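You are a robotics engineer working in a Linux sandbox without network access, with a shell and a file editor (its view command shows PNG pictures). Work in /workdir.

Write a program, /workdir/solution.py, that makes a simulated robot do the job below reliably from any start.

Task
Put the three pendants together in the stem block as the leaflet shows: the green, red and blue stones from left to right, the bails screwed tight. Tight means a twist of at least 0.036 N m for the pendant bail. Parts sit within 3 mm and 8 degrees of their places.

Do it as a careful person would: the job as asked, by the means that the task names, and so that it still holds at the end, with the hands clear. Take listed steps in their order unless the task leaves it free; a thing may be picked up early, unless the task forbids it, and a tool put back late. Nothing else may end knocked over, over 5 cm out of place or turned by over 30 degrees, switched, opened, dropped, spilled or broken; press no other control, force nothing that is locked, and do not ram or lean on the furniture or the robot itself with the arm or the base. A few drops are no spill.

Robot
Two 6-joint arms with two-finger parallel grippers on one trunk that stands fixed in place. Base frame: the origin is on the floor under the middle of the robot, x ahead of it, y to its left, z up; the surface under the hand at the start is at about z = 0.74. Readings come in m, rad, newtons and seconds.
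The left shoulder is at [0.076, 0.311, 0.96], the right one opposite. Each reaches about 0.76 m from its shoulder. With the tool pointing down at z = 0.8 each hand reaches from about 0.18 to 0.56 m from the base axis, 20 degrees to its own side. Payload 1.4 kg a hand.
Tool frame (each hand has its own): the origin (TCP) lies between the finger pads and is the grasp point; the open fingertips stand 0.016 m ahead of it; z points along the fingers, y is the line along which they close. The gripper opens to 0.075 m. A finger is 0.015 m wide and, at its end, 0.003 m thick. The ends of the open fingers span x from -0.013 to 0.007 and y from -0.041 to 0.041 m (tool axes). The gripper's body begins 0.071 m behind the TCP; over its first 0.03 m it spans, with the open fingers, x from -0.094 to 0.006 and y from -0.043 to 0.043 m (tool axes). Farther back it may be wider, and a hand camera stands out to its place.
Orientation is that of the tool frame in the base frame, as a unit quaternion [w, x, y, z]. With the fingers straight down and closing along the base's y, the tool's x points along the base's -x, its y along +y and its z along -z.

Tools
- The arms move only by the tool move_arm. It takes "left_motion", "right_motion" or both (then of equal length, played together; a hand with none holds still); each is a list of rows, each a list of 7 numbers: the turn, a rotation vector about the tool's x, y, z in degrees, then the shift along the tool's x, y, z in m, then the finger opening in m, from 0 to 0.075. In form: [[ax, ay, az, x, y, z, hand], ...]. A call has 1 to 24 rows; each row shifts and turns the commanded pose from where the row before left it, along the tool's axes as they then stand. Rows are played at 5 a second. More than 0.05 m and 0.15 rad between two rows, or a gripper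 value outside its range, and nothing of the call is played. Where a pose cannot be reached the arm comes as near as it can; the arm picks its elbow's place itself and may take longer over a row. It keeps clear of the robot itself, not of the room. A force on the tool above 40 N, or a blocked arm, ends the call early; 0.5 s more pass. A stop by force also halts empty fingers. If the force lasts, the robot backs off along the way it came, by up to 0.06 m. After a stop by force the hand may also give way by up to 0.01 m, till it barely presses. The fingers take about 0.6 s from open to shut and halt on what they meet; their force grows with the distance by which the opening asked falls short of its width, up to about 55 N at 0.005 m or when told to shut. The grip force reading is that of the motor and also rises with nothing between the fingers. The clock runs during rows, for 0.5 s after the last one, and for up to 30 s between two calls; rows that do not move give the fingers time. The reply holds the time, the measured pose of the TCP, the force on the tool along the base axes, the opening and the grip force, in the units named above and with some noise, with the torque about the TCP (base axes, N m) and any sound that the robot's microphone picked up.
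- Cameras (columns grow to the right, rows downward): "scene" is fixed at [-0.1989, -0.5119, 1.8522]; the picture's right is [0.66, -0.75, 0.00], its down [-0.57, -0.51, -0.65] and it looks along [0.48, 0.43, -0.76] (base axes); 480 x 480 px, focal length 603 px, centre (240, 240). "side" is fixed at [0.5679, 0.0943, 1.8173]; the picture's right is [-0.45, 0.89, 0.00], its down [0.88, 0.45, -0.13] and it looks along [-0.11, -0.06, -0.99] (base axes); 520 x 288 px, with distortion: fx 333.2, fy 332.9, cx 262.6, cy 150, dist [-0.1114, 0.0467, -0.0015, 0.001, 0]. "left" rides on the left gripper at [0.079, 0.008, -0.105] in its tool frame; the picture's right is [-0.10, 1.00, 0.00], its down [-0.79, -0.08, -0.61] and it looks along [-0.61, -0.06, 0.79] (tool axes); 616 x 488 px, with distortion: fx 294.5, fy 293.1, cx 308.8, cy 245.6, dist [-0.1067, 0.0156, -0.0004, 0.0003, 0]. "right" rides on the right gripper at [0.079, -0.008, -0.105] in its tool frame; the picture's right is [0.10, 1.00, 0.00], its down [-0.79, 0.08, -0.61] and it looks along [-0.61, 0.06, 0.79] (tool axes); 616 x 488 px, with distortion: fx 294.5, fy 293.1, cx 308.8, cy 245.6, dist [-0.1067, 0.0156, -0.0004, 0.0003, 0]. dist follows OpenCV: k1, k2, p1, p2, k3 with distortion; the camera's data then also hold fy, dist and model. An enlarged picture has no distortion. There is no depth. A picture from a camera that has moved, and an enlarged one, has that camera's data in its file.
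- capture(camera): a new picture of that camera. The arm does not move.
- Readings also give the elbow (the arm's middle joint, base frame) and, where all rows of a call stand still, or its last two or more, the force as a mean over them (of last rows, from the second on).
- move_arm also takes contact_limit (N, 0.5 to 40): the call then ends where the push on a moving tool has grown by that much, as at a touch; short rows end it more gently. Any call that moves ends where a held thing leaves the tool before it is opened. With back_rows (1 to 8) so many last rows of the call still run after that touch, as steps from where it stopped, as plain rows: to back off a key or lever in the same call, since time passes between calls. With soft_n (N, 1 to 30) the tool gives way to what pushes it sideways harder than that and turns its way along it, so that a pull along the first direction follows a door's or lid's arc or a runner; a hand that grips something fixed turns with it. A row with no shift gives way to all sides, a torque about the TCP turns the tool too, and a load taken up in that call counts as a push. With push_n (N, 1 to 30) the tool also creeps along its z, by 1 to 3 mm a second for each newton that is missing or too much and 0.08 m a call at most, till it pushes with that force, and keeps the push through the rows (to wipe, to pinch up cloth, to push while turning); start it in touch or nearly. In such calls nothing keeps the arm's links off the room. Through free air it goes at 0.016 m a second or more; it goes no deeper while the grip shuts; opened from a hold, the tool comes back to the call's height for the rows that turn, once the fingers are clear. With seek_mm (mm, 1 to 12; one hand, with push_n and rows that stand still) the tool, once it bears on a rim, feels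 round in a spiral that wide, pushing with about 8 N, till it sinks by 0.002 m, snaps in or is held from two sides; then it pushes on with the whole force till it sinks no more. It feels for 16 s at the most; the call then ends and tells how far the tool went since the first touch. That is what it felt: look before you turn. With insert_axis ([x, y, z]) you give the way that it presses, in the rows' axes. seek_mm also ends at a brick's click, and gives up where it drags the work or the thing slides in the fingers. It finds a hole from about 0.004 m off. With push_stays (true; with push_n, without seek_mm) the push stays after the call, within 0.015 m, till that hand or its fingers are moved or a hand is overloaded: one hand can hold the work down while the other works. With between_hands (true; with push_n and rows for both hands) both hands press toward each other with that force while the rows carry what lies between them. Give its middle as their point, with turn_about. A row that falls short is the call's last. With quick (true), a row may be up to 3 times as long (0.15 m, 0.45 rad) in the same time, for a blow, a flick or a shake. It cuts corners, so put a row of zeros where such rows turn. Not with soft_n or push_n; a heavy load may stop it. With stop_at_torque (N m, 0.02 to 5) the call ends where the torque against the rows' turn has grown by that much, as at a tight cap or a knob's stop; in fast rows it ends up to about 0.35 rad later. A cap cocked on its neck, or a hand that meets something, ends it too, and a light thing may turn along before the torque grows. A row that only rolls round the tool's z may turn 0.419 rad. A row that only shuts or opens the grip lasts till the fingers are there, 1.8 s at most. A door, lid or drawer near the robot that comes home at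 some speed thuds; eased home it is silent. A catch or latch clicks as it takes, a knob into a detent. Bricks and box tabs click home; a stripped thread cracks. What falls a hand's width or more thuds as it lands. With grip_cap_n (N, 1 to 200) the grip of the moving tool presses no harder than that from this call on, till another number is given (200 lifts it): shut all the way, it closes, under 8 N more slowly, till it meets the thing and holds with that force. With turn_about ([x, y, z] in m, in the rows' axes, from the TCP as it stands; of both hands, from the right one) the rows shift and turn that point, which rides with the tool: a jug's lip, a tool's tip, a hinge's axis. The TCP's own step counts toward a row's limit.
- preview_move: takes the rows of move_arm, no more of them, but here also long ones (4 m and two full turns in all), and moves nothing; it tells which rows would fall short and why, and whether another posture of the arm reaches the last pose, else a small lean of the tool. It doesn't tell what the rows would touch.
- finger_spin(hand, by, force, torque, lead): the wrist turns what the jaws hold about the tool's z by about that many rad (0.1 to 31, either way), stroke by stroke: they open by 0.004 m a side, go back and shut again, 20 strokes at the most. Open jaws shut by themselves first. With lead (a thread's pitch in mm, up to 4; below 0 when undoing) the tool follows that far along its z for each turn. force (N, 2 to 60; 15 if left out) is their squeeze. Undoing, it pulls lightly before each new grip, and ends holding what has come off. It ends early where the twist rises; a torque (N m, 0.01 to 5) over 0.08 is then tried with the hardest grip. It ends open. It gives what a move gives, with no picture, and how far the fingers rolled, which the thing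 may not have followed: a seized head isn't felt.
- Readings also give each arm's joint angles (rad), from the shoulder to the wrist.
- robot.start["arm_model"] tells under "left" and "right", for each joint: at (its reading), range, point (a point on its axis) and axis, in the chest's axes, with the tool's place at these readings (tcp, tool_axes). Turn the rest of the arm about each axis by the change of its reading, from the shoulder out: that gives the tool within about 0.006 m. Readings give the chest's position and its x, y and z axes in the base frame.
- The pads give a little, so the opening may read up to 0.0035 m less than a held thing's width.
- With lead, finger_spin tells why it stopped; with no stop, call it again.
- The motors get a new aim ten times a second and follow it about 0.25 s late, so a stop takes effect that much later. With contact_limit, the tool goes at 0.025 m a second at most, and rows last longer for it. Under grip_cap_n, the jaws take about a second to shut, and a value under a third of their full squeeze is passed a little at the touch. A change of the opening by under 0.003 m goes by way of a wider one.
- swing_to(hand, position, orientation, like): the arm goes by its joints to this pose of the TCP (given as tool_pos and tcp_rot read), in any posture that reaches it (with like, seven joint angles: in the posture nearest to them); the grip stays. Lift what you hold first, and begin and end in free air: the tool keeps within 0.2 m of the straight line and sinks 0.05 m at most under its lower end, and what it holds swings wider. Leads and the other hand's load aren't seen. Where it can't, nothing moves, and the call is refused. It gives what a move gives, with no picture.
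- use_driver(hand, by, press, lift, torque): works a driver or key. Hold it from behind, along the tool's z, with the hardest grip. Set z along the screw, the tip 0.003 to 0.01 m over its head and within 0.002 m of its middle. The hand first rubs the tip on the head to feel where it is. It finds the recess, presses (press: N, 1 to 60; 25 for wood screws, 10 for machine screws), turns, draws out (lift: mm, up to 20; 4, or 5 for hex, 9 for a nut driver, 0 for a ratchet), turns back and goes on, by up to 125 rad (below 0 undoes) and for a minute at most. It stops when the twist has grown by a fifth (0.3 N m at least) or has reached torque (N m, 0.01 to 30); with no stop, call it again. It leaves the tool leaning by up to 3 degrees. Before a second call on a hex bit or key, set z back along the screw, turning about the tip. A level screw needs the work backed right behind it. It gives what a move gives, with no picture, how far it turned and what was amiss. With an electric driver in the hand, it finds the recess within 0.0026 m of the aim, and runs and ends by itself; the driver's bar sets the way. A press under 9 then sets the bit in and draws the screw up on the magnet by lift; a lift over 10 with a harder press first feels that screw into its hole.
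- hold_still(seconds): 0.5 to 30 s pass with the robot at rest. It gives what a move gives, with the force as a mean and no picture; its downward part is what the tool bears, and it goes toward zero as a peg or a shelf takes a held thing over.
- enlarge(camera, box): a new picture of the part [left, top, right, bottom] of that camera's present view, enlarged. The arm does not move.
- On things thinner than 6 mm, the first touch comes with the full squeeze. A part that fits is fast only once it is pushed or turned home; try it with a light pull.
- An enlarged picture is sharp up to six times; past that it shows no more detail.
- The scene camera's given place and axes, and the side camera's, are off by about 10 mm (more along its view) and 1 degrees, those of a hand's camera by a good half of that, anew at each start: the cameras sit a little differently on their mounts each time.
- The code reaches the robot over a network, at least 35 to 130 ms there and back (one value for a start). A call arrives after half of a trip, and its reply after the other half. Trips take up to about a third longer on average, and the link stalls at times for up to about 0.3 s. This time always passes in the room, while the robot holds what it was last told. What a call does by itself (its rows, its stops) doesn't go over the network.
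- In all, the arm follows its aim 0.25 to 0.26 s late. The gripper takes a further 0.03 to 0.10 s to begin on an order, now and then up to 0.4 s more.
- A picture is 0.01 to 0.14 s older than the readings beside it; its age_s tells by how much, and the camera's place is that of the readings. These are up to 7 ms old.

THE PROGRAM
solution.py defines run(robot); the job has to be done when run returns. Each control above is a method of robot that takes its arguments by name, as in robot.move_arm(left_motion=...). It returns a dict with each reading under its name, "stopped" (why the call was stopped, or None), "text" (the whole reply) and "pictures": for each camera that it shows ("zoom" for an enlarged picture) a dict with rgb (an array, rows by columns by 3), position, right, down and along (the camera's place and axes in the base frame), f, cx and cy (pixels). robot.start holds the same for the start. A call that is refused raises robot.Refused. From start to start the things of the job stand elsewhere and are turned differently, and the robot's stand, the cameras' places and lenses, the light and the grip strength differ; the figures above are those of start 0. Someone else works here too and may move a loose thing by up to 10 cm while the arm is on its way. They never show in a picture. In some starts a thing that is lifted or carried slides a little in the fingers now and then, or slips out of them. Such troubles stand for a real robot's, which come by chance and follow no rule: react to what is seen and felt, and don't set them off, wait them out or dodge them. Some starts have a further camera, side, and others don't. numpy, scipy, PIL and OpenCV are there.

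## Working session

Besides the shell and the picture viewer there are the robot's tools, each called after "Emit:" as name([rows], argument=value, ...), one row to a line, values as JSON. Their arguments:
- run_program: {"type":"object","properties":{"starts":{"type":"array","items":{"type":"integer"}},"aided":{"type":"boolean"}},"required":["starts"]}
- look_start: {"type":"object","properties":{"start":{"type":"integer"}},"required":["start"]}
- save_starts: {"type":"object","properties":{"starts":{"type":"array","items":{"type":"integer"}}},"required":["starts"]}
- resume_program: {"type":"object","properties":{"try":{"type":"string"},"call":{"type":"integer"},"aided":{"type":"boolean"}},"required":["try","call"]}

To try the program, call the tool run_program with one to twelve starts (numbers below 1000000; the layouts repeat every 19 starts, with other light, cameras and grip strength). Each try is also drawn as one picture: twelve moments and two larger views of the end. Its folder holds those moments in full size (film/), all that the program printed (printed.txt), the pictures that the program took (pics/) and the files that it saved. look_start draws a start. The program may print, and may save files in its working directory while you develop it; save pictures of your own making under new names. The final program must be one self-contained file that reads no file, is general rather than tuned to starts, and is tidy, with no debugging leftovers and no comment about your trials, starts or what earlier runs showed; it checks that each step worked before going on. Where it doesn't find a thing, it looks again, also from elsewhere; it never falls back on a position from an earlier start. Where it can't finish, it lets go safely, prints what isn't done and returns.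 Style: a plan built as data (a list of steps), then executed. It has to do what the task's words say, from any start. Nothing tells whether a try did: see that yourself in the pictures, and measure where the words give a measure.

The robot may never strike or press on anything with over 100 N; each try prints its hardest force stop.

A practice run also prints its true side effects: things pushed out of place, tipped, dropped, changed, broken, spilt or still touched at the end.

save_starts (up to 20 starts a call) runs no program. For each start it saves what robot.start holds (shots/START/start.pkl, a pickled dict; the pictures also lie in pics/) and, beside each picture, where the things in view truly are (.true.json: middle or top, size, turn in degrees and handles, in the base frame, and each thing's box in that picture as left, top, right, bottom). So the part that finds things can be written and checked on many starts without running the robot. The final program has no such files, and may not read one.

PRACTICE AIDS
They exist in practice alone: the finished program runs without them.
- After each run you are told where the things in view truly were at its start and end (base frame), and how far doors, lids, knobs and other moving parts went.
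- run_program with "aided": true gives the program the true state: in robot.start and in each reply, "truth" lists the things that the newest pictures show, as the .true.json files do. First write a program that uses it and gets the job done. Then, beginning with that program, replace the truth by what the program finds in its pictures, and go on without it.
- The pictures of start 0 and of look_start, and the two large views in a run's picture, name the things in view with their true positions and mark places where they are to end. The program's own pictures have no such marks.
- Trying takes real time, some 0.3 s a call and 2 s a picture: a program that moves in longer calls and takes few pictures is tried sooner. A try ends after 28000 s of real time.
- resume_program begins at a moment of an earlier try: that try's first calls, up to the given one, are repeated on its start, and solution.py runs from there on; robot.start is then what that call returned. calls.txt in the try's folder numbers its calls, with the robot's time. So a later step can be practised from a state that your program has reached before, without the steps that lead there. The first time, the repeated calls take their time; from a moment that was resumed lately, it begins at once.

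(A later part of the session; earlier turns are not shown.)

View /workdir/tmp/m.png

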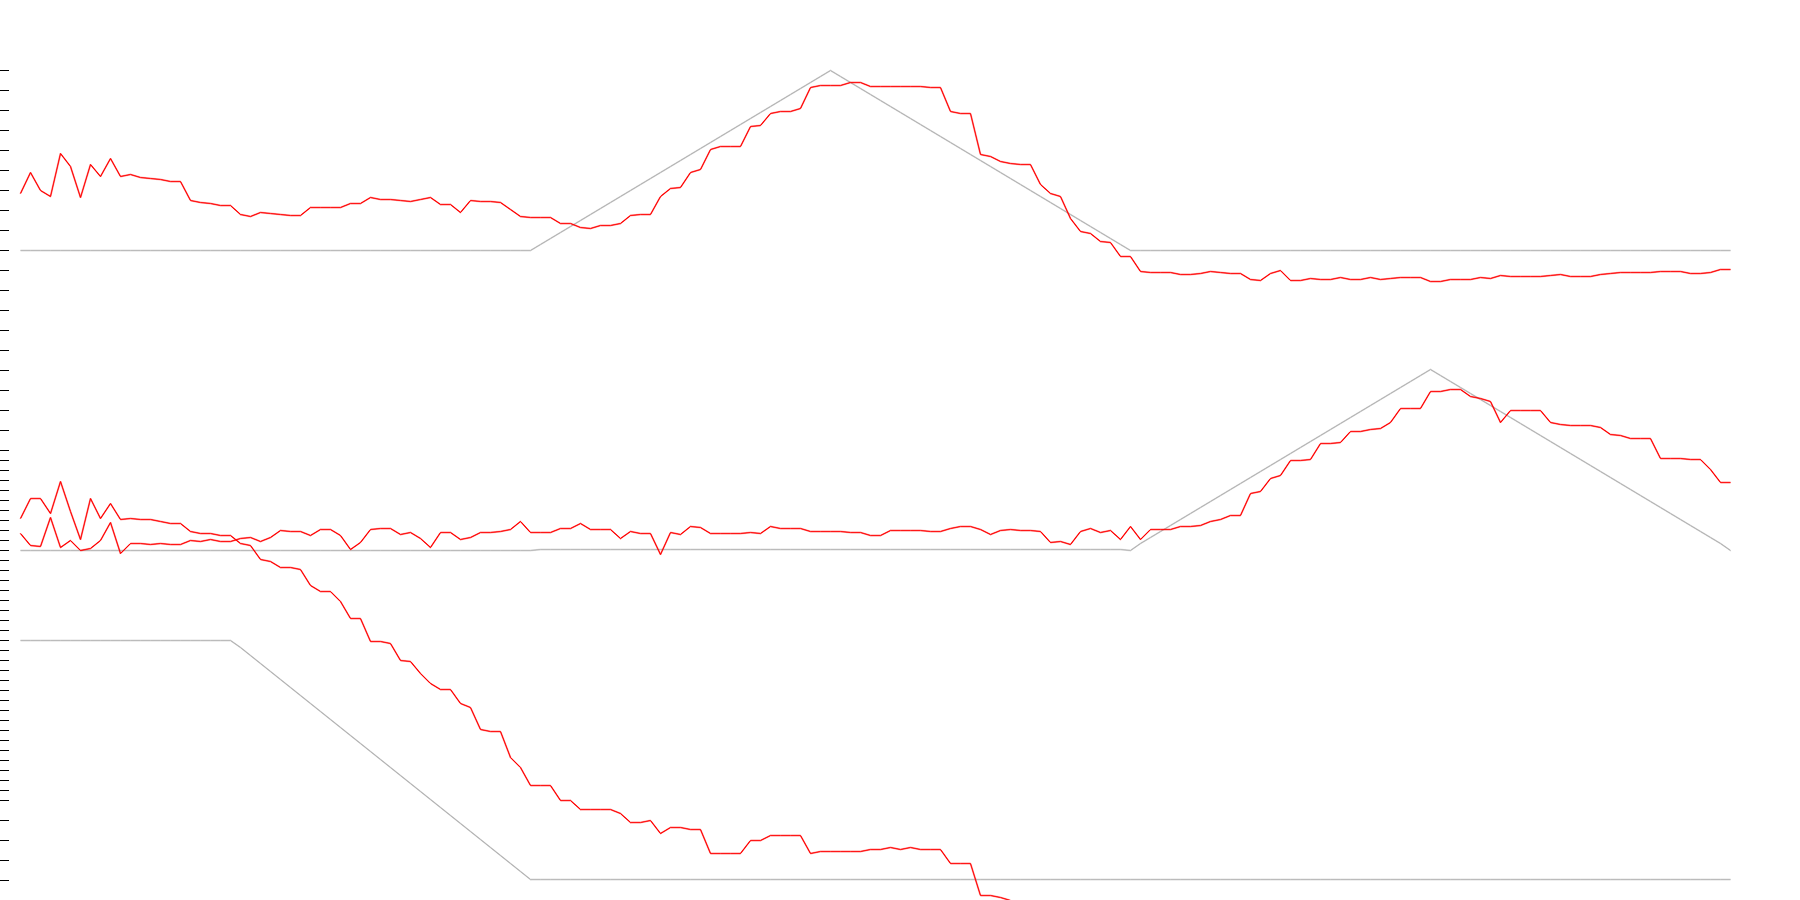

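```bash
cd /workdir; ls; ls runs tools src tmp; cat src/base0.py
```

```text
pics
runs
shots
solution.py
src
start0
tmp
tools
runs:
002_start0
003_start2
005_start2
005_start8
005_start9
006_start9
007_start9
008_start9
009_start2
009_start8
009_start9
010_start8
010_start9
011_start8

src:
base0.py

tmp:
cal.py
cal2.py
k.py
m.png
m2.png
sfm.py
v.py

tools:
lay.py
mont.py
import time, pickle
import numpy as np, cv2
from scipy.spatial.transform import Rotation as Rot
np.set_printoptions(precision=4,suppress=True,linewidth=200)
def rv(v): return cv2.Rodrigues(np.asarray(v,float))[0]
def lg(R): return Rot.from_matrix(R).as_rotvec()
def qm(q): return Rot.from_quat([q[1],q[2],q[3],q[0]]).as_matrix()
def mq(R):
    q=Rot.from_matrix(R).as_quat();return [float(q[i]) for i in (3,0,1,2)]
DOWN=np.diag([-1.,1,-1])
def Rx(a): return rv([a,0,0])
def Ry(a): return rv([0,a,0])
def Rz(a): return rv([0,0,a])
def ori(yaw,tilt=0,side=0):
    return Rz(np.radians(yaw))@Ry(-np.radians(tilt))@Rx(np.radians(side))@DOWN
SG={'left':1,'right':-1}
LINK=np.array([[.02,0,0],[0,0,.264],[.245,0,.06],[0,0,-.074],[0,0,0],[-.044,0,-.1663]])
AX=np.eye(3)[[2,1,1,1,0,2]]
def joints(h,q):
    s=SG[h];return np.array([-s*q[0],q[1],q[3]-np.pi/2,q[4]-np.pi/2,s*(q[5]-np.pi/2),s*q[6]])
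def fk(h,a,full=False):
    p=np.array([.06,.3*SG[h],.96]);R=np.eye(3);P=[];A=[];Rs=[]
    for j in range(6):
        P.append(p);A.append(R@AX[j]);R=R@rv(AX[j]*a[j]);p=p+R@LINK[j];Rs.append(R)
    return (p,R@DOWN,np.array(P),np.array(A),Rs) if full else (p,R@DOWN)
def ik(h,p,R):
    K=p-R@[.044,0,.1663]-[.06,.3*SG[h],.96]
    psi=np.arctan2(K[1],K[0])
    phi,a5,a6=Rot.from_matrix(Rz(-psi)@R@DOWN).as_euler('YXZ')
    W=Rz(-psi)@K-Ry(phi)@LINK[3]-LINK[0]
    d=np.hypot(W[0],W[2]);l1=.264;l2=np.hypot(.245,.06)
    if d>l1+l2-1e-3: return None
    a2=np.arctan2(W[0],W[2])-np.arccos((l1*l1+d*d-l2*l2)/(2*l1*d))
    a3=np.arccos((d*d-l1*l1-l2*l2)/(2*l1*l2))-np.arctan2(.245,.06)
    return np.array([psi,a2,a3,phi-a2-a3,a5,a6])
LOG=[];TXT=[]
def log(*a): TXT.append(' '.join(str(x) for x in a))
class Arm:
    def __init__(s,robot,name):
        s.r=robot;s.n=name;s.last=robot.start
        s.p=np.array(robot.start[name+'_tool_pos']);s.R=qm(robot.start[name+'_tcp_rot']);s.w=0.075
    def read(s):
        return np.array(s.last[s.n+'_tool_pos']),qm(s.last[s.n+'_tcp_rot'])
    def note(s,k,t):
        pm,Rm=s.read();a=ik(s.n,s.p,s.R);am=joints(s.n,s.last[s.n+'_joint angles'])
        LOG.append(dict(k=k,h=s.n,p=s.p.copy(),R=s.R.copy(),w=s.w,r=s.last))
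        log(s.n[0],k,f"t={s.last['t']:.1f} real {time.time()-t:.1f}",'cmd',s.p,'err',((pm-s.p)*1e3).round(1),None if a is None else ((am-a)*1e3).round(0),s.last['stopped'],s.last[s.n+'_force'],s.last[s.n+'_gripper_width'],s.last[s.n+'_grip_force'])
    def swing(s,p,R):
        t=time.time();s.last=s.r.swing_to(hand=s.n,position=[float(x) for x in p],orientation=mq(R));s.p=np.array(p,float);s.R=R;s.note('swing',t)
    def go(s,p=None,R=None,w=None,step=0.04,still=0,n=None,**kw):
        p=s.p if p is None else np.array(p,float);R=s.R if R is None else R;w=s.w if w is None else w
        if ik(s.n,p,R) is None: log('unreachable',p);return None
        a=lg(s.R.T@R)
        n=n or int(max(1,np.ceil(np.linalg.norm(p-s.p)/step),np.ceil(np.linalg.norm(a)/0.14)))
        rows=[];Rk=s.R
        for k in range(n):
            rows.append([*np.degrees(a/n),*(Rk.T@(p-s.p)/n),w]);Rk=Rk@rv(a/n)
        rows+=[[0]*6+[w]]*still
        t=time.time()
        for k in range(0,len(rows),24):
            s.last=s.r.move_arm(**{s.n+'_motion':[[float(x) for x in r] for r in rows[k:k+24]]},**kw)
        s.p,s.R,s.w=p,R,w
        s.note('go',t)
        return s.last
    def pic(s,zoom=None,at=None,uv=(309,246),tag=''):
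        if zoom is None: c=s.r.capture(camera=s.n)['pictures'][s.n]
        else:
            if at is not None:
                p,R=s.read();g=SG[s.n]
                C=np.array([[-.0975*g,.9952,0],[-.787,-.077*g,-.612],[-.609,-.0597*g,.7909]])
                x=C@(R.T@(np.array(at)-p)-[.0792,.0078*g,-.1047]);x=x[:2]/x[2];r2=x@x
                uv=x*(1-.1067*r2+.0156*r2*r2)*294+[309,246]
            c=s.r.enlarge(camera=s.n,box=[int(uv[0]-308/zoom),int(uv[1]-244/zoom),int(uv[0]+308/zoom),int(uv[1]+244/zoom)])['pictures']['zoom']
        LOG.append(dict(k='pic',h=s.n,c=c,r=s.last,tag=tag,p=s.p.copy(),R=s.R.copy()));return c
def run(robot):
    try: main(robot)
    finally:
        pickle.dump((robot.start,LOG),open('log.pkl','wb'));open('log.txt','w').write('\n'.join(TXT)+'\n')
```

```bash
cd /workdir; cat tools/lay.py tools/mont.py; cat tmp/cal.py; cat tmp/cal2.py
```

```text
import json,glob,pickle,sys
def truth(s):
    T={}
    for f in sorted(glob.glob(f'shots/{s}/pics/*.true.json')):
        for t in json.load(open(f))['things']:
            T[(t['name'],tuple(t['centre']))]=t
    return list(T.values())
if __name__=='__main__':
  for s in map(int,sys.argv[1:]):
    T=truth(s);d=pickle.load(open(f'shots/{s}/start.pkl','rb'))
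    print('==',s,len(T),d['left_tool_pos'],d['right_tool_pos'],d['chest position'],d['pictures']['scene']['position'])
    for n in ['stem block','pendant stem','pierced dome','stone','bail']:
        print('  ',n,' | '.join(f"{t['name'][0] if n=='stone' else ''}{t['centre'][0]:.3f} {t['centre'][1]:.3f} {t['centre'][2]:.3f} y{t['yaw']:.0f} t{t['tilt']}" for t in T if n in t['name']), set(tuple(t['size']) for t in T if n in t['name']) if n!='pierced dome' else '')
import sys
from PIL import Image, ImageDraw
def mont(files,out,cols=3,w=None,label=True):
    ims=[Image.open(f).convert('RGB') if isinstance(f,str) else (f if isinstance(f,Image.Image) else Image.fromarray(f)) for f in files]
    if w: ims=[i.resize((w,int(i.height*w/i.width)),Image.LANCZOS) for i in ims]
    W=max(i.width for i in ims);H=max(i.height for i in ims)
    rows=(len(ims)+cols-1)//cols
    o=Image.new('RGB',(W*min(cols,len(ims)),H*rows))
    d=ImageDraw.Draw(o)
    for k,i in enumerate(ims):
        o.paste(i,((k%cols)*W,(k//cols)*H))
        if label and isinstance(files[k],str): d.text(((k%cols)*W+3,(k//cols)*H+3),'/'.join(files[k].split('/')[-3:]),fill=(255,255,0))
    o.save(out)
if __name__=='__main__':
    mont(sys.argv[4:],sys.argv[1],int(sys.argv[2]),int(sys.argv[3]) or None)
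import sys;sys.path[:0]=['tools','src','tmp']
from sfm import *
from lay import truth
def nominal(h):
    g=SG[h];z=np.array([-.6091,-.0598*g,.7909]);x=np.array([-.0977*g,.9952,0]);z/=np.linalg.norm(z);x-=z*(x@z);x/=np.linalg.norm(x)
    return np.array([.0792,.0076*g,-.1047]),np.c_[x,np.cross(z,x),z]
def rectpts(l,w,z,step=.006):
    C=np.array([[-l,-w,0],[l,-w,0],[l,w,0],[-l,w,0]])/2+[0,0,z];X=[];T=[];N=[]
    for i in range(4):
        a,b=C[i],C[(i+1)%4];L=np.linalg.norm(b-a);n=int(L/step);t=(b-a)/L
        for s in (np.arange(n)+.5)/n: X.append(a+s*(b-a));T.append(t);N.append([t[1],-t[0],0])
    return np.array(X),np.array(T),np.array(N)
MASS=[(1,1.47,[0,0,.13]),(2,.98,[.12,0,.055]),(3,.47,[.0,0,-.055]),(4,.4,[0,0,0]),(5,.9,[0,0,-.08])]
def torque(h,a):
    p,R,P,A,Rs=fk(h,a,True);t=np.zeros(6)
    for j,m,c in MASS:
        X=P[j]+Rs[j]@c
        t[:j+1]+=(np.cross(X-P[:j+1],[0,0,-9.81*m])*A[:j+1]).sum(1)
    return t
def measure(img,mask,X,T,N,p,R,rng):
    u=proj(X,p,R);t=proj(X+T*1e-4,p,R)-u;t/=np.linalg.norm(t,axis=1)[:,None]+1e-12;n=np.c_[t[:,1],-t[:,0]]
    n*=np.sign(((proj(X+N*1e-4,p,R)-u)*n).sum(1))[:,None]
    ok=(((X-p)@R)[:,2]>.04)&(u[:,0]>4)&(u[:,0]<611)&(u[:,1]>4)&(u[:,1]<483)
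    ok[ok]=~mask[u[ok,1].astype(int),u[ok,0].astype(int)]
    if not ok.any(): return ok,u[ok],n[ok]
    s=np.arange(-rng-3,rng+3.1,.5);pr=0
    for d in(-1,0,1):
        pr=pr+cv2.remap(img,(u[:,None]+d*t[:,None]+s[None,:,None]*n[:,None]).astype(np.float32),None,cv2.INTER_CUBIC,borderMode=cv2.BORDER_REPLICATE)/3
    from scipy.ndimage import gaussian_filter1d as gf
    g=-gf(pr,1.5,axis=1,order=1)*2;k=g[:,6:-6].argmax(1)+6;i=np.arange(len(k))
    a,b,c=g[i,k-1],g[i,k],g[i,k+1];d=s[k]+.5*.5*(a-c)/np.minimum(a-2*b+c,-1e-9)
    ok&=(b>4)&(b>=a)&(b>=c)
    return ok,(u+d[:,None]*n)[ok],n[ok]
class Cal:
    def __init__(s,run,st,h):
        s.h=h;s.P=load(run,h);s.t0,s.R0=nominal(h)
        T=truth(st);D=[t for t in T if 'dome' in t['name']]
        lo=[t for t in D if t['tilt']>90];up=[t for t in D if t['tilt']<90]
        c=np.mean([t['centre'] for t in up],0);y=np.radians(up[0]['yaw'])
        s.obj=np.array([[*np.mean([t['centre'] for t in lo],0)[:2],np.radians(lo[0]['yaw'])],[c[0]+.04*np.sin(y),c[1]-.04*np.cos(y),y]])
        s.mod=[rectpts(.22,.2,.749),rectpts(.22,.2,.749)]
        mx=np.median([e['c']['rgb'].max(2) for e in s.P],0);sd=np.std([e['c']['rgb'].max(2) for e in s.P],0)
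        s.mask=cv2.dilate((mx<62).astype(np.uint8),np.ones((13,13)))>0;s.mask[385:,110:520]=True
        for e in s.P:
            c=e['c'];R=np.c_[c['right'],c['down'],c['along']];R=Rot.from_matrix(R).as_matrix()@s.R0.T
            e['a']=ik(h,c['position']-R@s.t0,R);e['tau']=torque(h,e['a']);e['dq']=ik(h,e['p'],e['R'])-e['a']
        s.x=dict(off=np.zeros(6),ct=np.zeros(3),cr=np.zeros(3),sag=np.zeros(6),dq=np.zeros(6),sc=np.zeros(6),sg=np.zeros(6),obj=np.zeros(6),dim=np.zeros(4),base=np.zeros(6),link=np.zeros(9),free=np.zeros(6*len(s.P)),K=np.zeros(4))
        s.sig=dict(off=.05,ct=.008,cr=.015,sag=np.array([.01,.01,.01,.1,.1,.1]),dq=1,sc=.05,sg=.02,obj=np.array([.00003,.00003,.0001,.0003,.0003,.004]),dim=.002,base=.01,link=.005,free=.003,K=.02)
    def pose(s,i,x):
        e=s.P[i];a=e['a']+x['off']+x['sag']*e['tau']+x['dq']*e['dq']+x['sc']*e['a']+x['sg']*np.tanh(e['tau']/.02)
        p,R,P,A,Rs=fk(s.h,a,True);p=p+Rs[1]@x['link'][:3]+Rs[2]@x['link'][3:6]+Rs[3]@x['link'][6:]
        p=p+R@(s.t0+x['ct']);R=R@s.R0@rv(x['cr'])
        B=rv(x['base'][3:]);p=P[0]+B@(p-P[0])+x['base'][:3];R=B@R
        f=x['free'][6*i:6*i+6];return p+f[:3],rv(f[3:]*4)@R
    def pts(s,k,x):
        o=s.obj[k]+x['obj'][3*k:3*k+3];R=Rz(o[2]);X,T,N=s.mod[k]
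        return (X*[1+x['dim'][2*k],1+x['dim'][2*k+1],1])@R.T+[o[0],o[1],0],T@R.T,N@R.T
    def meas(s,rng):
        s.M=[]
        for i,e in enumerate(s.P):
            f=e['c']['rgb'].astype(np.float32);img=f[...,0] if rng<6 else 120*np.clip(np.log((f[...,0]+5)/(f[...,1]+5)),-.1,.2)
            s.M.append([measure(img,s.mask,*s.pts(k,s.x),*s.pose(i,s.x),rng) for k in(0,1)])
    def res(s,x):
        r=[];Xs=[s.pts(k,x)[0] for k in(0,1)]
        for i,M in enumerate(s.M):
            p,R=s.pose(i,x)
            for X,(ok,u,n) in zip(Xs,M):
                v=proj(X[ok],p,R);v=v+(v-[308,245])*x['K'][:2]+x['K'][2:]*300
                r.append(((v-u)*n).sum(1))
        return np.concatenate(r)
    def fit(s,keys,sc,it=3):
        sig=np.concatenate([np.broadcast_to(s.sig[k],s.x[k].shape) for k in keys])
        def un(v):
            x=dict(s.x);i=0
            for k in keys: x[k]=v[i:i+len(x[k])];i+=len(x[k])
            return x
        v=np.concatenate([s.x[k] for k in keys])
        r=s.res(un(v));J=np.array([(s.res(un(v+d*1e-6))-r)/1e-6 for d in np.eye(len(v))]).T
        for _ in range(it*4):
            r=s.res(un(v));w=1/(1+(r/sc)**2)/sc**2/4
            H=J.T@(J*w[:,None])+np.diag(sig**-2.);v=v-np.linalg.solve(H,J.T@(w*r)+v/sig**2)
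        s.x=un(v);s.sd=un(np.sqrt(np.diag(np.linalg.inv(H))));r=s.res(s.x);return len(r),round(np.median(abs(r)),3),round(np.percentile(abs(r),90),3)
if __name__=='__main__':
  for st in (8,9,2):
   for h in('left','right'):
    c=Cal(f'runs/005_start{st}',st,h);B=['off','ct','cr','obj','dim']
    for rng in(30,15,8,4,3):
        c.meas(rng);r=c.fit(B+['sag']*(rng<10),rng/6)
    print(st,h,r,*[f'{k}{(c.x[k]*1e3).round(1)}' for k in B+['sag']])
    x0=c.x
    for ex in('dq','sc','sg','base','link','K','free'):
        c.x=x0;r=c.fit(B+['sag',ex],.4);print('    ',ex,r,(c.x[ex]*1e3).round(1) if ex!='free' else (c.x[ex].reshape(-1,6).std(0)*1e3).round(2))
    c.x=x0
from cal import *
out={}
for st in (8,9,2):
   for h in('left','right'):
    c=Cal(f'runs/005_start{st}',st,h);B=['off','ct','cr','obj','dim']
    for rng in(40,30,15,8,4,3,3):
        c.meas(rng);r=c.fit(B+['sag','dq','base']*(rng<10),rng/6)
    print(st,h,r,*[f'{k}{(c.x[k]*1e3).round(1)}' for k in B+['sag','dq','base']])
    x0=c.x
    for ex in('sc','sg','link','K','free'):
        c.x=x0;r=c.fit(B+['sag','dq','base',ex],.4);print('    ',ex,*r,(c.x[ex]*1e3).round(1) if ex!='free' else (c.x[ex].reshape(-1,6).std(0)*1e3).round(2))
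    r=c.fit(B+['sag','dq','base','free','K'],.3);print('   free+K',*r,c.x['K']*[1,1,300,300],c.x['dim'],c.x['obj'])
    out[st,h]=c
```

View /workdir/start0/pics/000_scene.png

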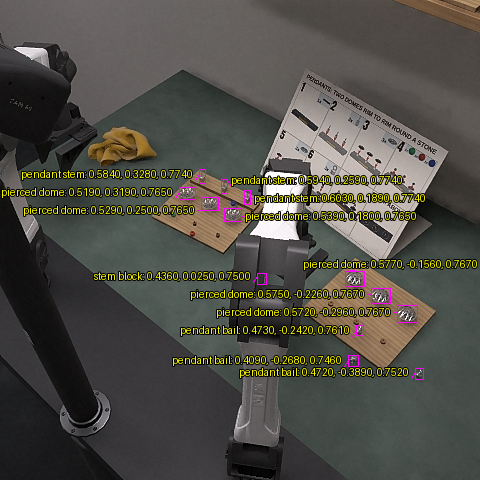

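```bash
cd /workdir; ls runs/006_start9/pics | grep png | head -60; python tools/lay.py 0 1 2 3 4 5 6 7 8 9 10 11 12 13 14 15 16 17 18 | grep -v "pierced\|pendant stem" | cut -c1-140
```

```text
000_left.png
000_right.png
000_scene.png
000_side.png
006_left.png
007_zoom.png
008_left.png
009_zoom.png
010_left.png
011_zoom.png
013_left.png
014_zoom.png
016_left.png
017_zoom.png
020_left.png
021_zoom.png
023_left.png
024_zoom.png
026_left.png
027_zoom.png
031_right.png
032_zoom.png
034_right.png
035_zoom.png
039_right.png
040_zoom.png
042_right.png
043_zoom.png
046_right.png
047_zoom.png
049_right.png
050_zoom.png
054_right.png
055_zoom.png
058_right.png
059_zoom.png
060_zoom.png
064_left.png
067_left.png
074_left.png
== 0 16 [0.2582, 0.469, 0.9623] [0.3128, -0.1121, 0.9641] [-0.0, 0.0, 0.96] [-0.1989 -0.5119  1.8522]
   stem block 0.436 0.025 0.750 y36 t0 {(0.22, 0.055, 0.02)}
   stone g0.450 0.300 0.755 y54 t2 | r0.436 0.220 0.755 y158 t0 | b0.577 0.213 0.755 y0 t0 {(0.013, 0.013, 0.013)}
   bail 0.473 -0.242 0.761 y63 t0 | 0.409 -0.268 0.746 y90 t89 | 0.472 -0.389 0.752 y55 t0 {(0.012, 0.012, 0.024)}
== 1 16 [0.2627, 0.4634, 1.0046] [0.2656, -0.4634, 0.9909] [-0.0001, -0.0001, 0.96] [ 0.0851 -0.4117  1.6851]
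   stem block 0.535 0.009 0.750 y-118 t0 {(0.22, 0.055, 0.02)}
   stone g0.591 0.152 0.746 y122 t0 | r0.481 0.400 0.746 y105 t0 | b0.555 0.388 0.746 y-13 t0 {(0.013, 0.013, 0.013)}
   bail 0.506 -0.204 0.761 y8 t0 | 0.452 -0.214 0.761 y30 t0 | 0.499 -0.287 0.761 y-120 t0 {(0.012, 0.012, 0.024)}
== 2 16 [0.262, 0.4677, 0.9616] [0.3056, -0.1333, 0.9924] [0.0, -0.0001, 0.96] [ 0.5879 -0.5637  1.5426]
   stem block 0.493 0.011 0.750 y-84 t0 {(0.22, 0.055, 0.02)}
   stone g0.619 0.135 0.746 y34 t0 | r0.429 0.094 0.746 y46 t0 | b0.416 0.228 0.746 y-115 t0 {(0.013, 0.013, 0.013)}
   bail 0.444 -0.119 0.746 y0 t89 | 0.373 -0.208 0.752 y165 t0 | 0.377 -0.280 0.752 y37 t0 {(0.012, 0.012, 0.024)}
== 3 16 [0.2414, 0.4905, 0.9617] [0.2582, -0.0918, 1.0082] [0.0, 0.0002, 0.9599] [0.3309 0.927  1.1857]
   stem block 0.541 0.055 0.750 y23 t0 {(0.22, 0.055, 0.02)}
   stone g0.556 0.194 0.746 y18 t0 | r0.459 0.167 0.746 y110 t0 | b0.429 0.393 0.746 y-165 t0 {(0.013, 0.013, 0.013)}
   bail 0.369 -0.081 0.752 y131 t0 | 0.405 -0.213 0.752 y161 t0 | 0.420 -0.290 0.752 y-157 t0 {(0.012, 0.012, 0.024)}
== 4 16 [0.2721, 0.4461, 1.0135] [0.25, -0.4747, 1.0132] [-0.0002, -0.0, 0.96] [0.3869 1.0466 1.6675]
   stem block 0.506 -0.061 0.750 y-164 t0 {(0.22, 0.055, 0.02)}
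   stone g0.470 0.075 0.746 y57 t0 | r0.690 0.307 0.746 y120 t0 | b0.578 0.121 0.746 y126 t0 {(0.013, 0.013, 0.013)}
   bail 0.411 -0.253 0.746 y95 t89 | 0.393 -0.249 0.752 y-62 t0 | 0.399 -0.364 0.752 y66 t0 {(0.012, 0.012, 0.024)}
== 5 16 [0.2352, 0.4944, 0.9626] [0.255, -0.0935, 1.011] [-0.0, 0.0, 0.9599] [0.3415 1.1526 1.5408]
   stem block 0.539 0.128 0.750 y37 t0 {(0.22, 0.055, 0.02)}
   stone g0.380 0.134 0.746 y-34 t0 | r0.587 0.263 0.755 y172 t0 | b0.482 0.491 0.746 y-14 t0 {(0.013, 0.013, 0.013)}
   bail 0.498 -0.054 0.761 y-83 t0 | 0.416 -0.208 0.746 y-10 t89 | 0.471 -0.289 0.752 y143 t0 {(0.012, 0.012, 0.024)}
== 6 16 [0.2589, 0.4656, 0.962] [0.3067, -0.1281, 0.9634] [-0.0001, -0.0001, 0.9599] [ 0.542  -0.5376  1.6283]
   stem block 0.556 -0.009 0.750 y119 t0 {(0.22, 0.055, 0.02)}
   stone g0.395 0.341 0.746 y152 t97 | r0.451 0.009 0.746 y162 t0 | b0.452 0.366 0.755 y62 t0 {(0.013, 0.013, 0.013)}
   bail 0.422 -0.175 0.752 y63 t0 | 0.416 -0.278 0.752 y-34 t0 | 0.567 -0.385 0.752 y96 t0 {(0.012, 0.012, 0.024)}
== 7 16 [0.2679, 0.4554, 1.0214] [0.2603, -0.4705, 0.9996] [-0.0002, 0.0001, 0.9601] [0.4233 0.7866 1.4002]
   stem block 0.434 0.024 0.750 y23 t0 {(0.22, 0.055, 0.02)}
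   stone g0.473 -0.056 0.746 y101 t0 | r0.543 -0.032 0.746 y162 t0 | b0.606 0.126 0.746 y110 t0 {(0.013, 0.013, 0.013)}
   bail 0.394 -0.219 0.752 y116 t0 | 0.516 -0.253 0.761 y-129 t0 | 0.474 -0.287 0.761 y-52 t0 {(0.012, 0.012, 0.024)}
== 8 16 [0.2578, 0.4707, 1.0079] [0.2688, -0.454, 1.0152] [0.0001, 0.0, 0.9601] [0.5877 0.7296 1.5231]
   stem block 0.468 0.010 0.750 y179 t0 {(0.22, 0.055, 0.02)}
   stone g0.689 0.347 0.746 y-47 t97 | r0.435 0.237 0.755 y37 t0 | b0.457 0.397 0.746 y-119 t0 {(0.013, 0.013, 0.013)}
   bail 0.468 -0.119 0.746 y14 t89 | 0.418 -0.251 0.752 y-144 t0 | 0.432 -0.334 0.761 y-146 t0 {(0.012, 0.012, 0.024)}
== 9 16 [0.2617, 0.4653, 0.9958] [0.2655, -0.4628, 0.9602] [0.0001, -0.0001, 0.96] [ 0.109  -0.4363  1.6897]
   stem block 0.437 -0.021 0.750 y148 t0 {(0.22, 0.055, 0.02)}
   stone g0.655 0.300 0.746 y-126 t0 | r0.523 -0.022 0.746 y55 t0 | b0.413 0.183 0.746 y171 t0 {(0.013, 0.013, 0.013)}
   bail 0.432 -0.183 0.761 y46 t0 | 0.408 -0.277 0.752 y-169 t0 | 0.555 -0.379 0.752 y152 t0 {(0.012, 0.012, 0.024)}
== 10 16 [0.2663, 0.4556, 1.002] [0.2994, -0.1468, 0.9622] [-0.0002, -0.0, 0.96] [0.6111 0.7855 1.4335]
   stem block 0.499 0.009 0.750 y-87 t0 {(0.22, 0.055, 0.02)}
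   stone g0.542 0.065 0.746 y-80 t83 | r0.446 0.363 0.755 y118 t0 | b0.433 -0.005 0.746 y-10 t0 {(0.013, 0.013, 0.013)}
   bail 0.557 -0.116 0.746 y-179 t89 | 0.493 -0.309 0.761 y-123 t0 | 0.447 -0.382 0.746 y13 t89 {(0.012, 0.012, 0.024)}
== 11 16 [0.3108, 0.2403, 0.9621] [0.3141, -0.1094, 0.9851] [0.0001, -0.0, 0.96] [0.1892 0.9165 1.0873]
   stem block 0.548 0.051 0.750 y53 t0 {(0.22, 0.055, 0.02)}
   stone g0.485 0.471 0.746 y-136 t0 | r0.376 0.379 0.746 y32 t0 | b0.454 0.213 0.755 y5 t0 {(0.013, 0.013, 0.013)}
   bail 0.462 -0.096 0.761 y98 t0 | 0.460 -0.165 0.761 y28 t0 | 0.444 -0.248 0.761 y101 t0 {(0.012, 0.012, 0.024)}
== 12 16 [0.2368, 0.4962, 1.0123] [0.2666, -0.0644, 0.9924] [0.0001, -0.0, 0.96] [0.5856 1.1299 1.6244]
   stem block 0.502 0.105 0.750 y177 t0 {(0.22, 0.055, 0.02)}
   stone g0.614 0.184 0.746 y-118 t0 | r0.443 0.403 0.755 y92 t0 | b0.459 0.170 0.746 y41 t0 {(0.013, 0.013, 0.013)}
   bail 0.412 -0.006 0.752 y-139 t0 | 0.398 -0.108 0.752 y167 t0 | 0.415 -0.243 0.752 y22 t0 {(0.012, 0.012, 0.024)}
== 13 16 [0.3051, 0.2516, 0.9627] [0.2945, -0.4126, 0.9606] [-0.0001, -0.0002, 0.9599] [ 0.263  -0.2136  1.8023]
   stem block 0.352 0.121 0.750 y-47 t0 {(0.22, 0.055, 0.02)}
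   stone g0.414 0.316 0.746 y-35 t0 | r0.607 0.038 0.746 y-177 t0 | s0.539 0.391 0.752 y-91 t0 {(0.22, 0.2, 0.025), (0.013, 0.013, 0.013)}
   bail 0.502 0.012 0.752 y117 t0 | 0.453 -0.021 0.752 y-4 t0 | 0.523 -0.218 0.761 y69 t0 {(0.012, 0.012, 0.024)}
== 14 16 [0.3218, 0.0933, 0.9634] [0.3233, -0.225, 0.9631] [0.0001, 0.0, 0.9599] [ 0.6453 -0.627   1.5074]
   stem block 0.402 -0.038 0.750 y142 t0 {(0.22, 0.055, 0.02)}
   stone g0.385 0.074 0.746 y-7 t0 | r0.535 0.035 0.746 y105 t0 | b0.447 0.084 0.746 y93 t0 {(0.013, 0.013, 0.013)}
   bail 0.397 -0.189 0.752 y63 t0 | 0.524 -0.277 0.761 y-74 t0 | 0.459 -0.393 0.761 y166 t0 {(0.012, 0.012, 0.024)}
== 15 16 [0.2636, 0.4619, 0.9625] [0.2627, -0.4655, 0.9611] [-0.0, -0.0001, 0.9598] [0.2601 0.9152 1.0608]
   stem block 0.509 -0.041 0.750 y167 t0 {(0.22, 0.055, 0.02)}
   stone g0.522 0.381 0.746 y-16 t0 | r0.501 0.227 0.755 y-76 t0 | b0.446 0.052 0.746 y-168 t0 {(0.013, 0.013, 0.013)}
   bail 0.525 -0.120 0.752 y-43 t0 | 0.415 -0.239 0.752 y88 t0 | 0.367 -0.272 0.752 y162 t0 {(0.012, 0.012, 0.024)}
== 16 16 [0.2723, 0.4492, 1.0031] [0.2901, -0.1652, 1.0072] [0.0, 0.0001, 0.96] [0.2643 0.5186 1.6708]
   stem block 0.551 -0.028 0.750 y37 t0 {(0.22, 0.055, 0.02)}
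   stone g0.379 0.253 0.746 y-154 t0 | r0.389 0.060 0.746 y2 t0 | b0.633 0.064 0.746 y1 t0 {(0.013, 0.013, 0.013)}
   bail 0.385 -0.235 0.752 y123 t0 | 0.513 -0.391 0.761 y0 t0 | 0.465 -0.459 0.752 y-60 t0 {(0.012, 0.012, 0.024)}
== 17 16 [0.2599, 0.4698, 1.0109] [0.2981, -0.1501, 0.9909] [-0.0, -0.0001, 0.9599] [ 0.5299 -0.5942  1.5584]
   stem block 0.483 -0.056 0.750 y10 t0 {(0.22, 0.055, 0.02)}
   stone g0.387 0.392 0.746 y-65 t0 | r0.391 0.041 0.746 y136 t0 | b0.541 0.143 0.746 y170 t0 {(0.013, 0.013, 0.013)}
   bail 0.383 -0.237 0.752 y98 t0 | 0.384 -0.271 0.752 y-157 t0 | 0.543 -0.371 0.752 y-172 t0 {(0.012, 0.012, 0.024)}
== 18 16 [0.271, 0.4501, 1.0058] [0.3353, -0.2078, 0.9632] [-0.0002, 0.0001, 0.9602] [0.2547 0.227  1.7573]
   stem block 0.481 0.005 0.750 y-6 t0 {(0.22, 0.055, 0.02)}
   stone g0.650 -0.006 0.746 y-152 t0 | r0.524 0.391 0.746 y-173 t0 | b0.682 0.308 0.746 y96 t0 {(0.013, 0.013, 0.013)}
   bail 0.432 -0.189 0.761 y166 t0 | 0.451 -0.284 0.761 y158 t0 | 0.427 -0.338 0.761 y-23 t0 {(0.012, 0.012, 0.024)}
```

```bash
cd /workdir; P=runs/006_start9/pics; python tools/mont.py tmp/m.png 3 520 $P/007_zoom.png $P/009_zoom.png $P/014_zoom.png $P/021_zoom.png $P/024_zoom.png $P/032_zoom.png $P/040_zoom.png $P/047_zoom.png $P/050_zoom.png
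```

```text
(no output)
```

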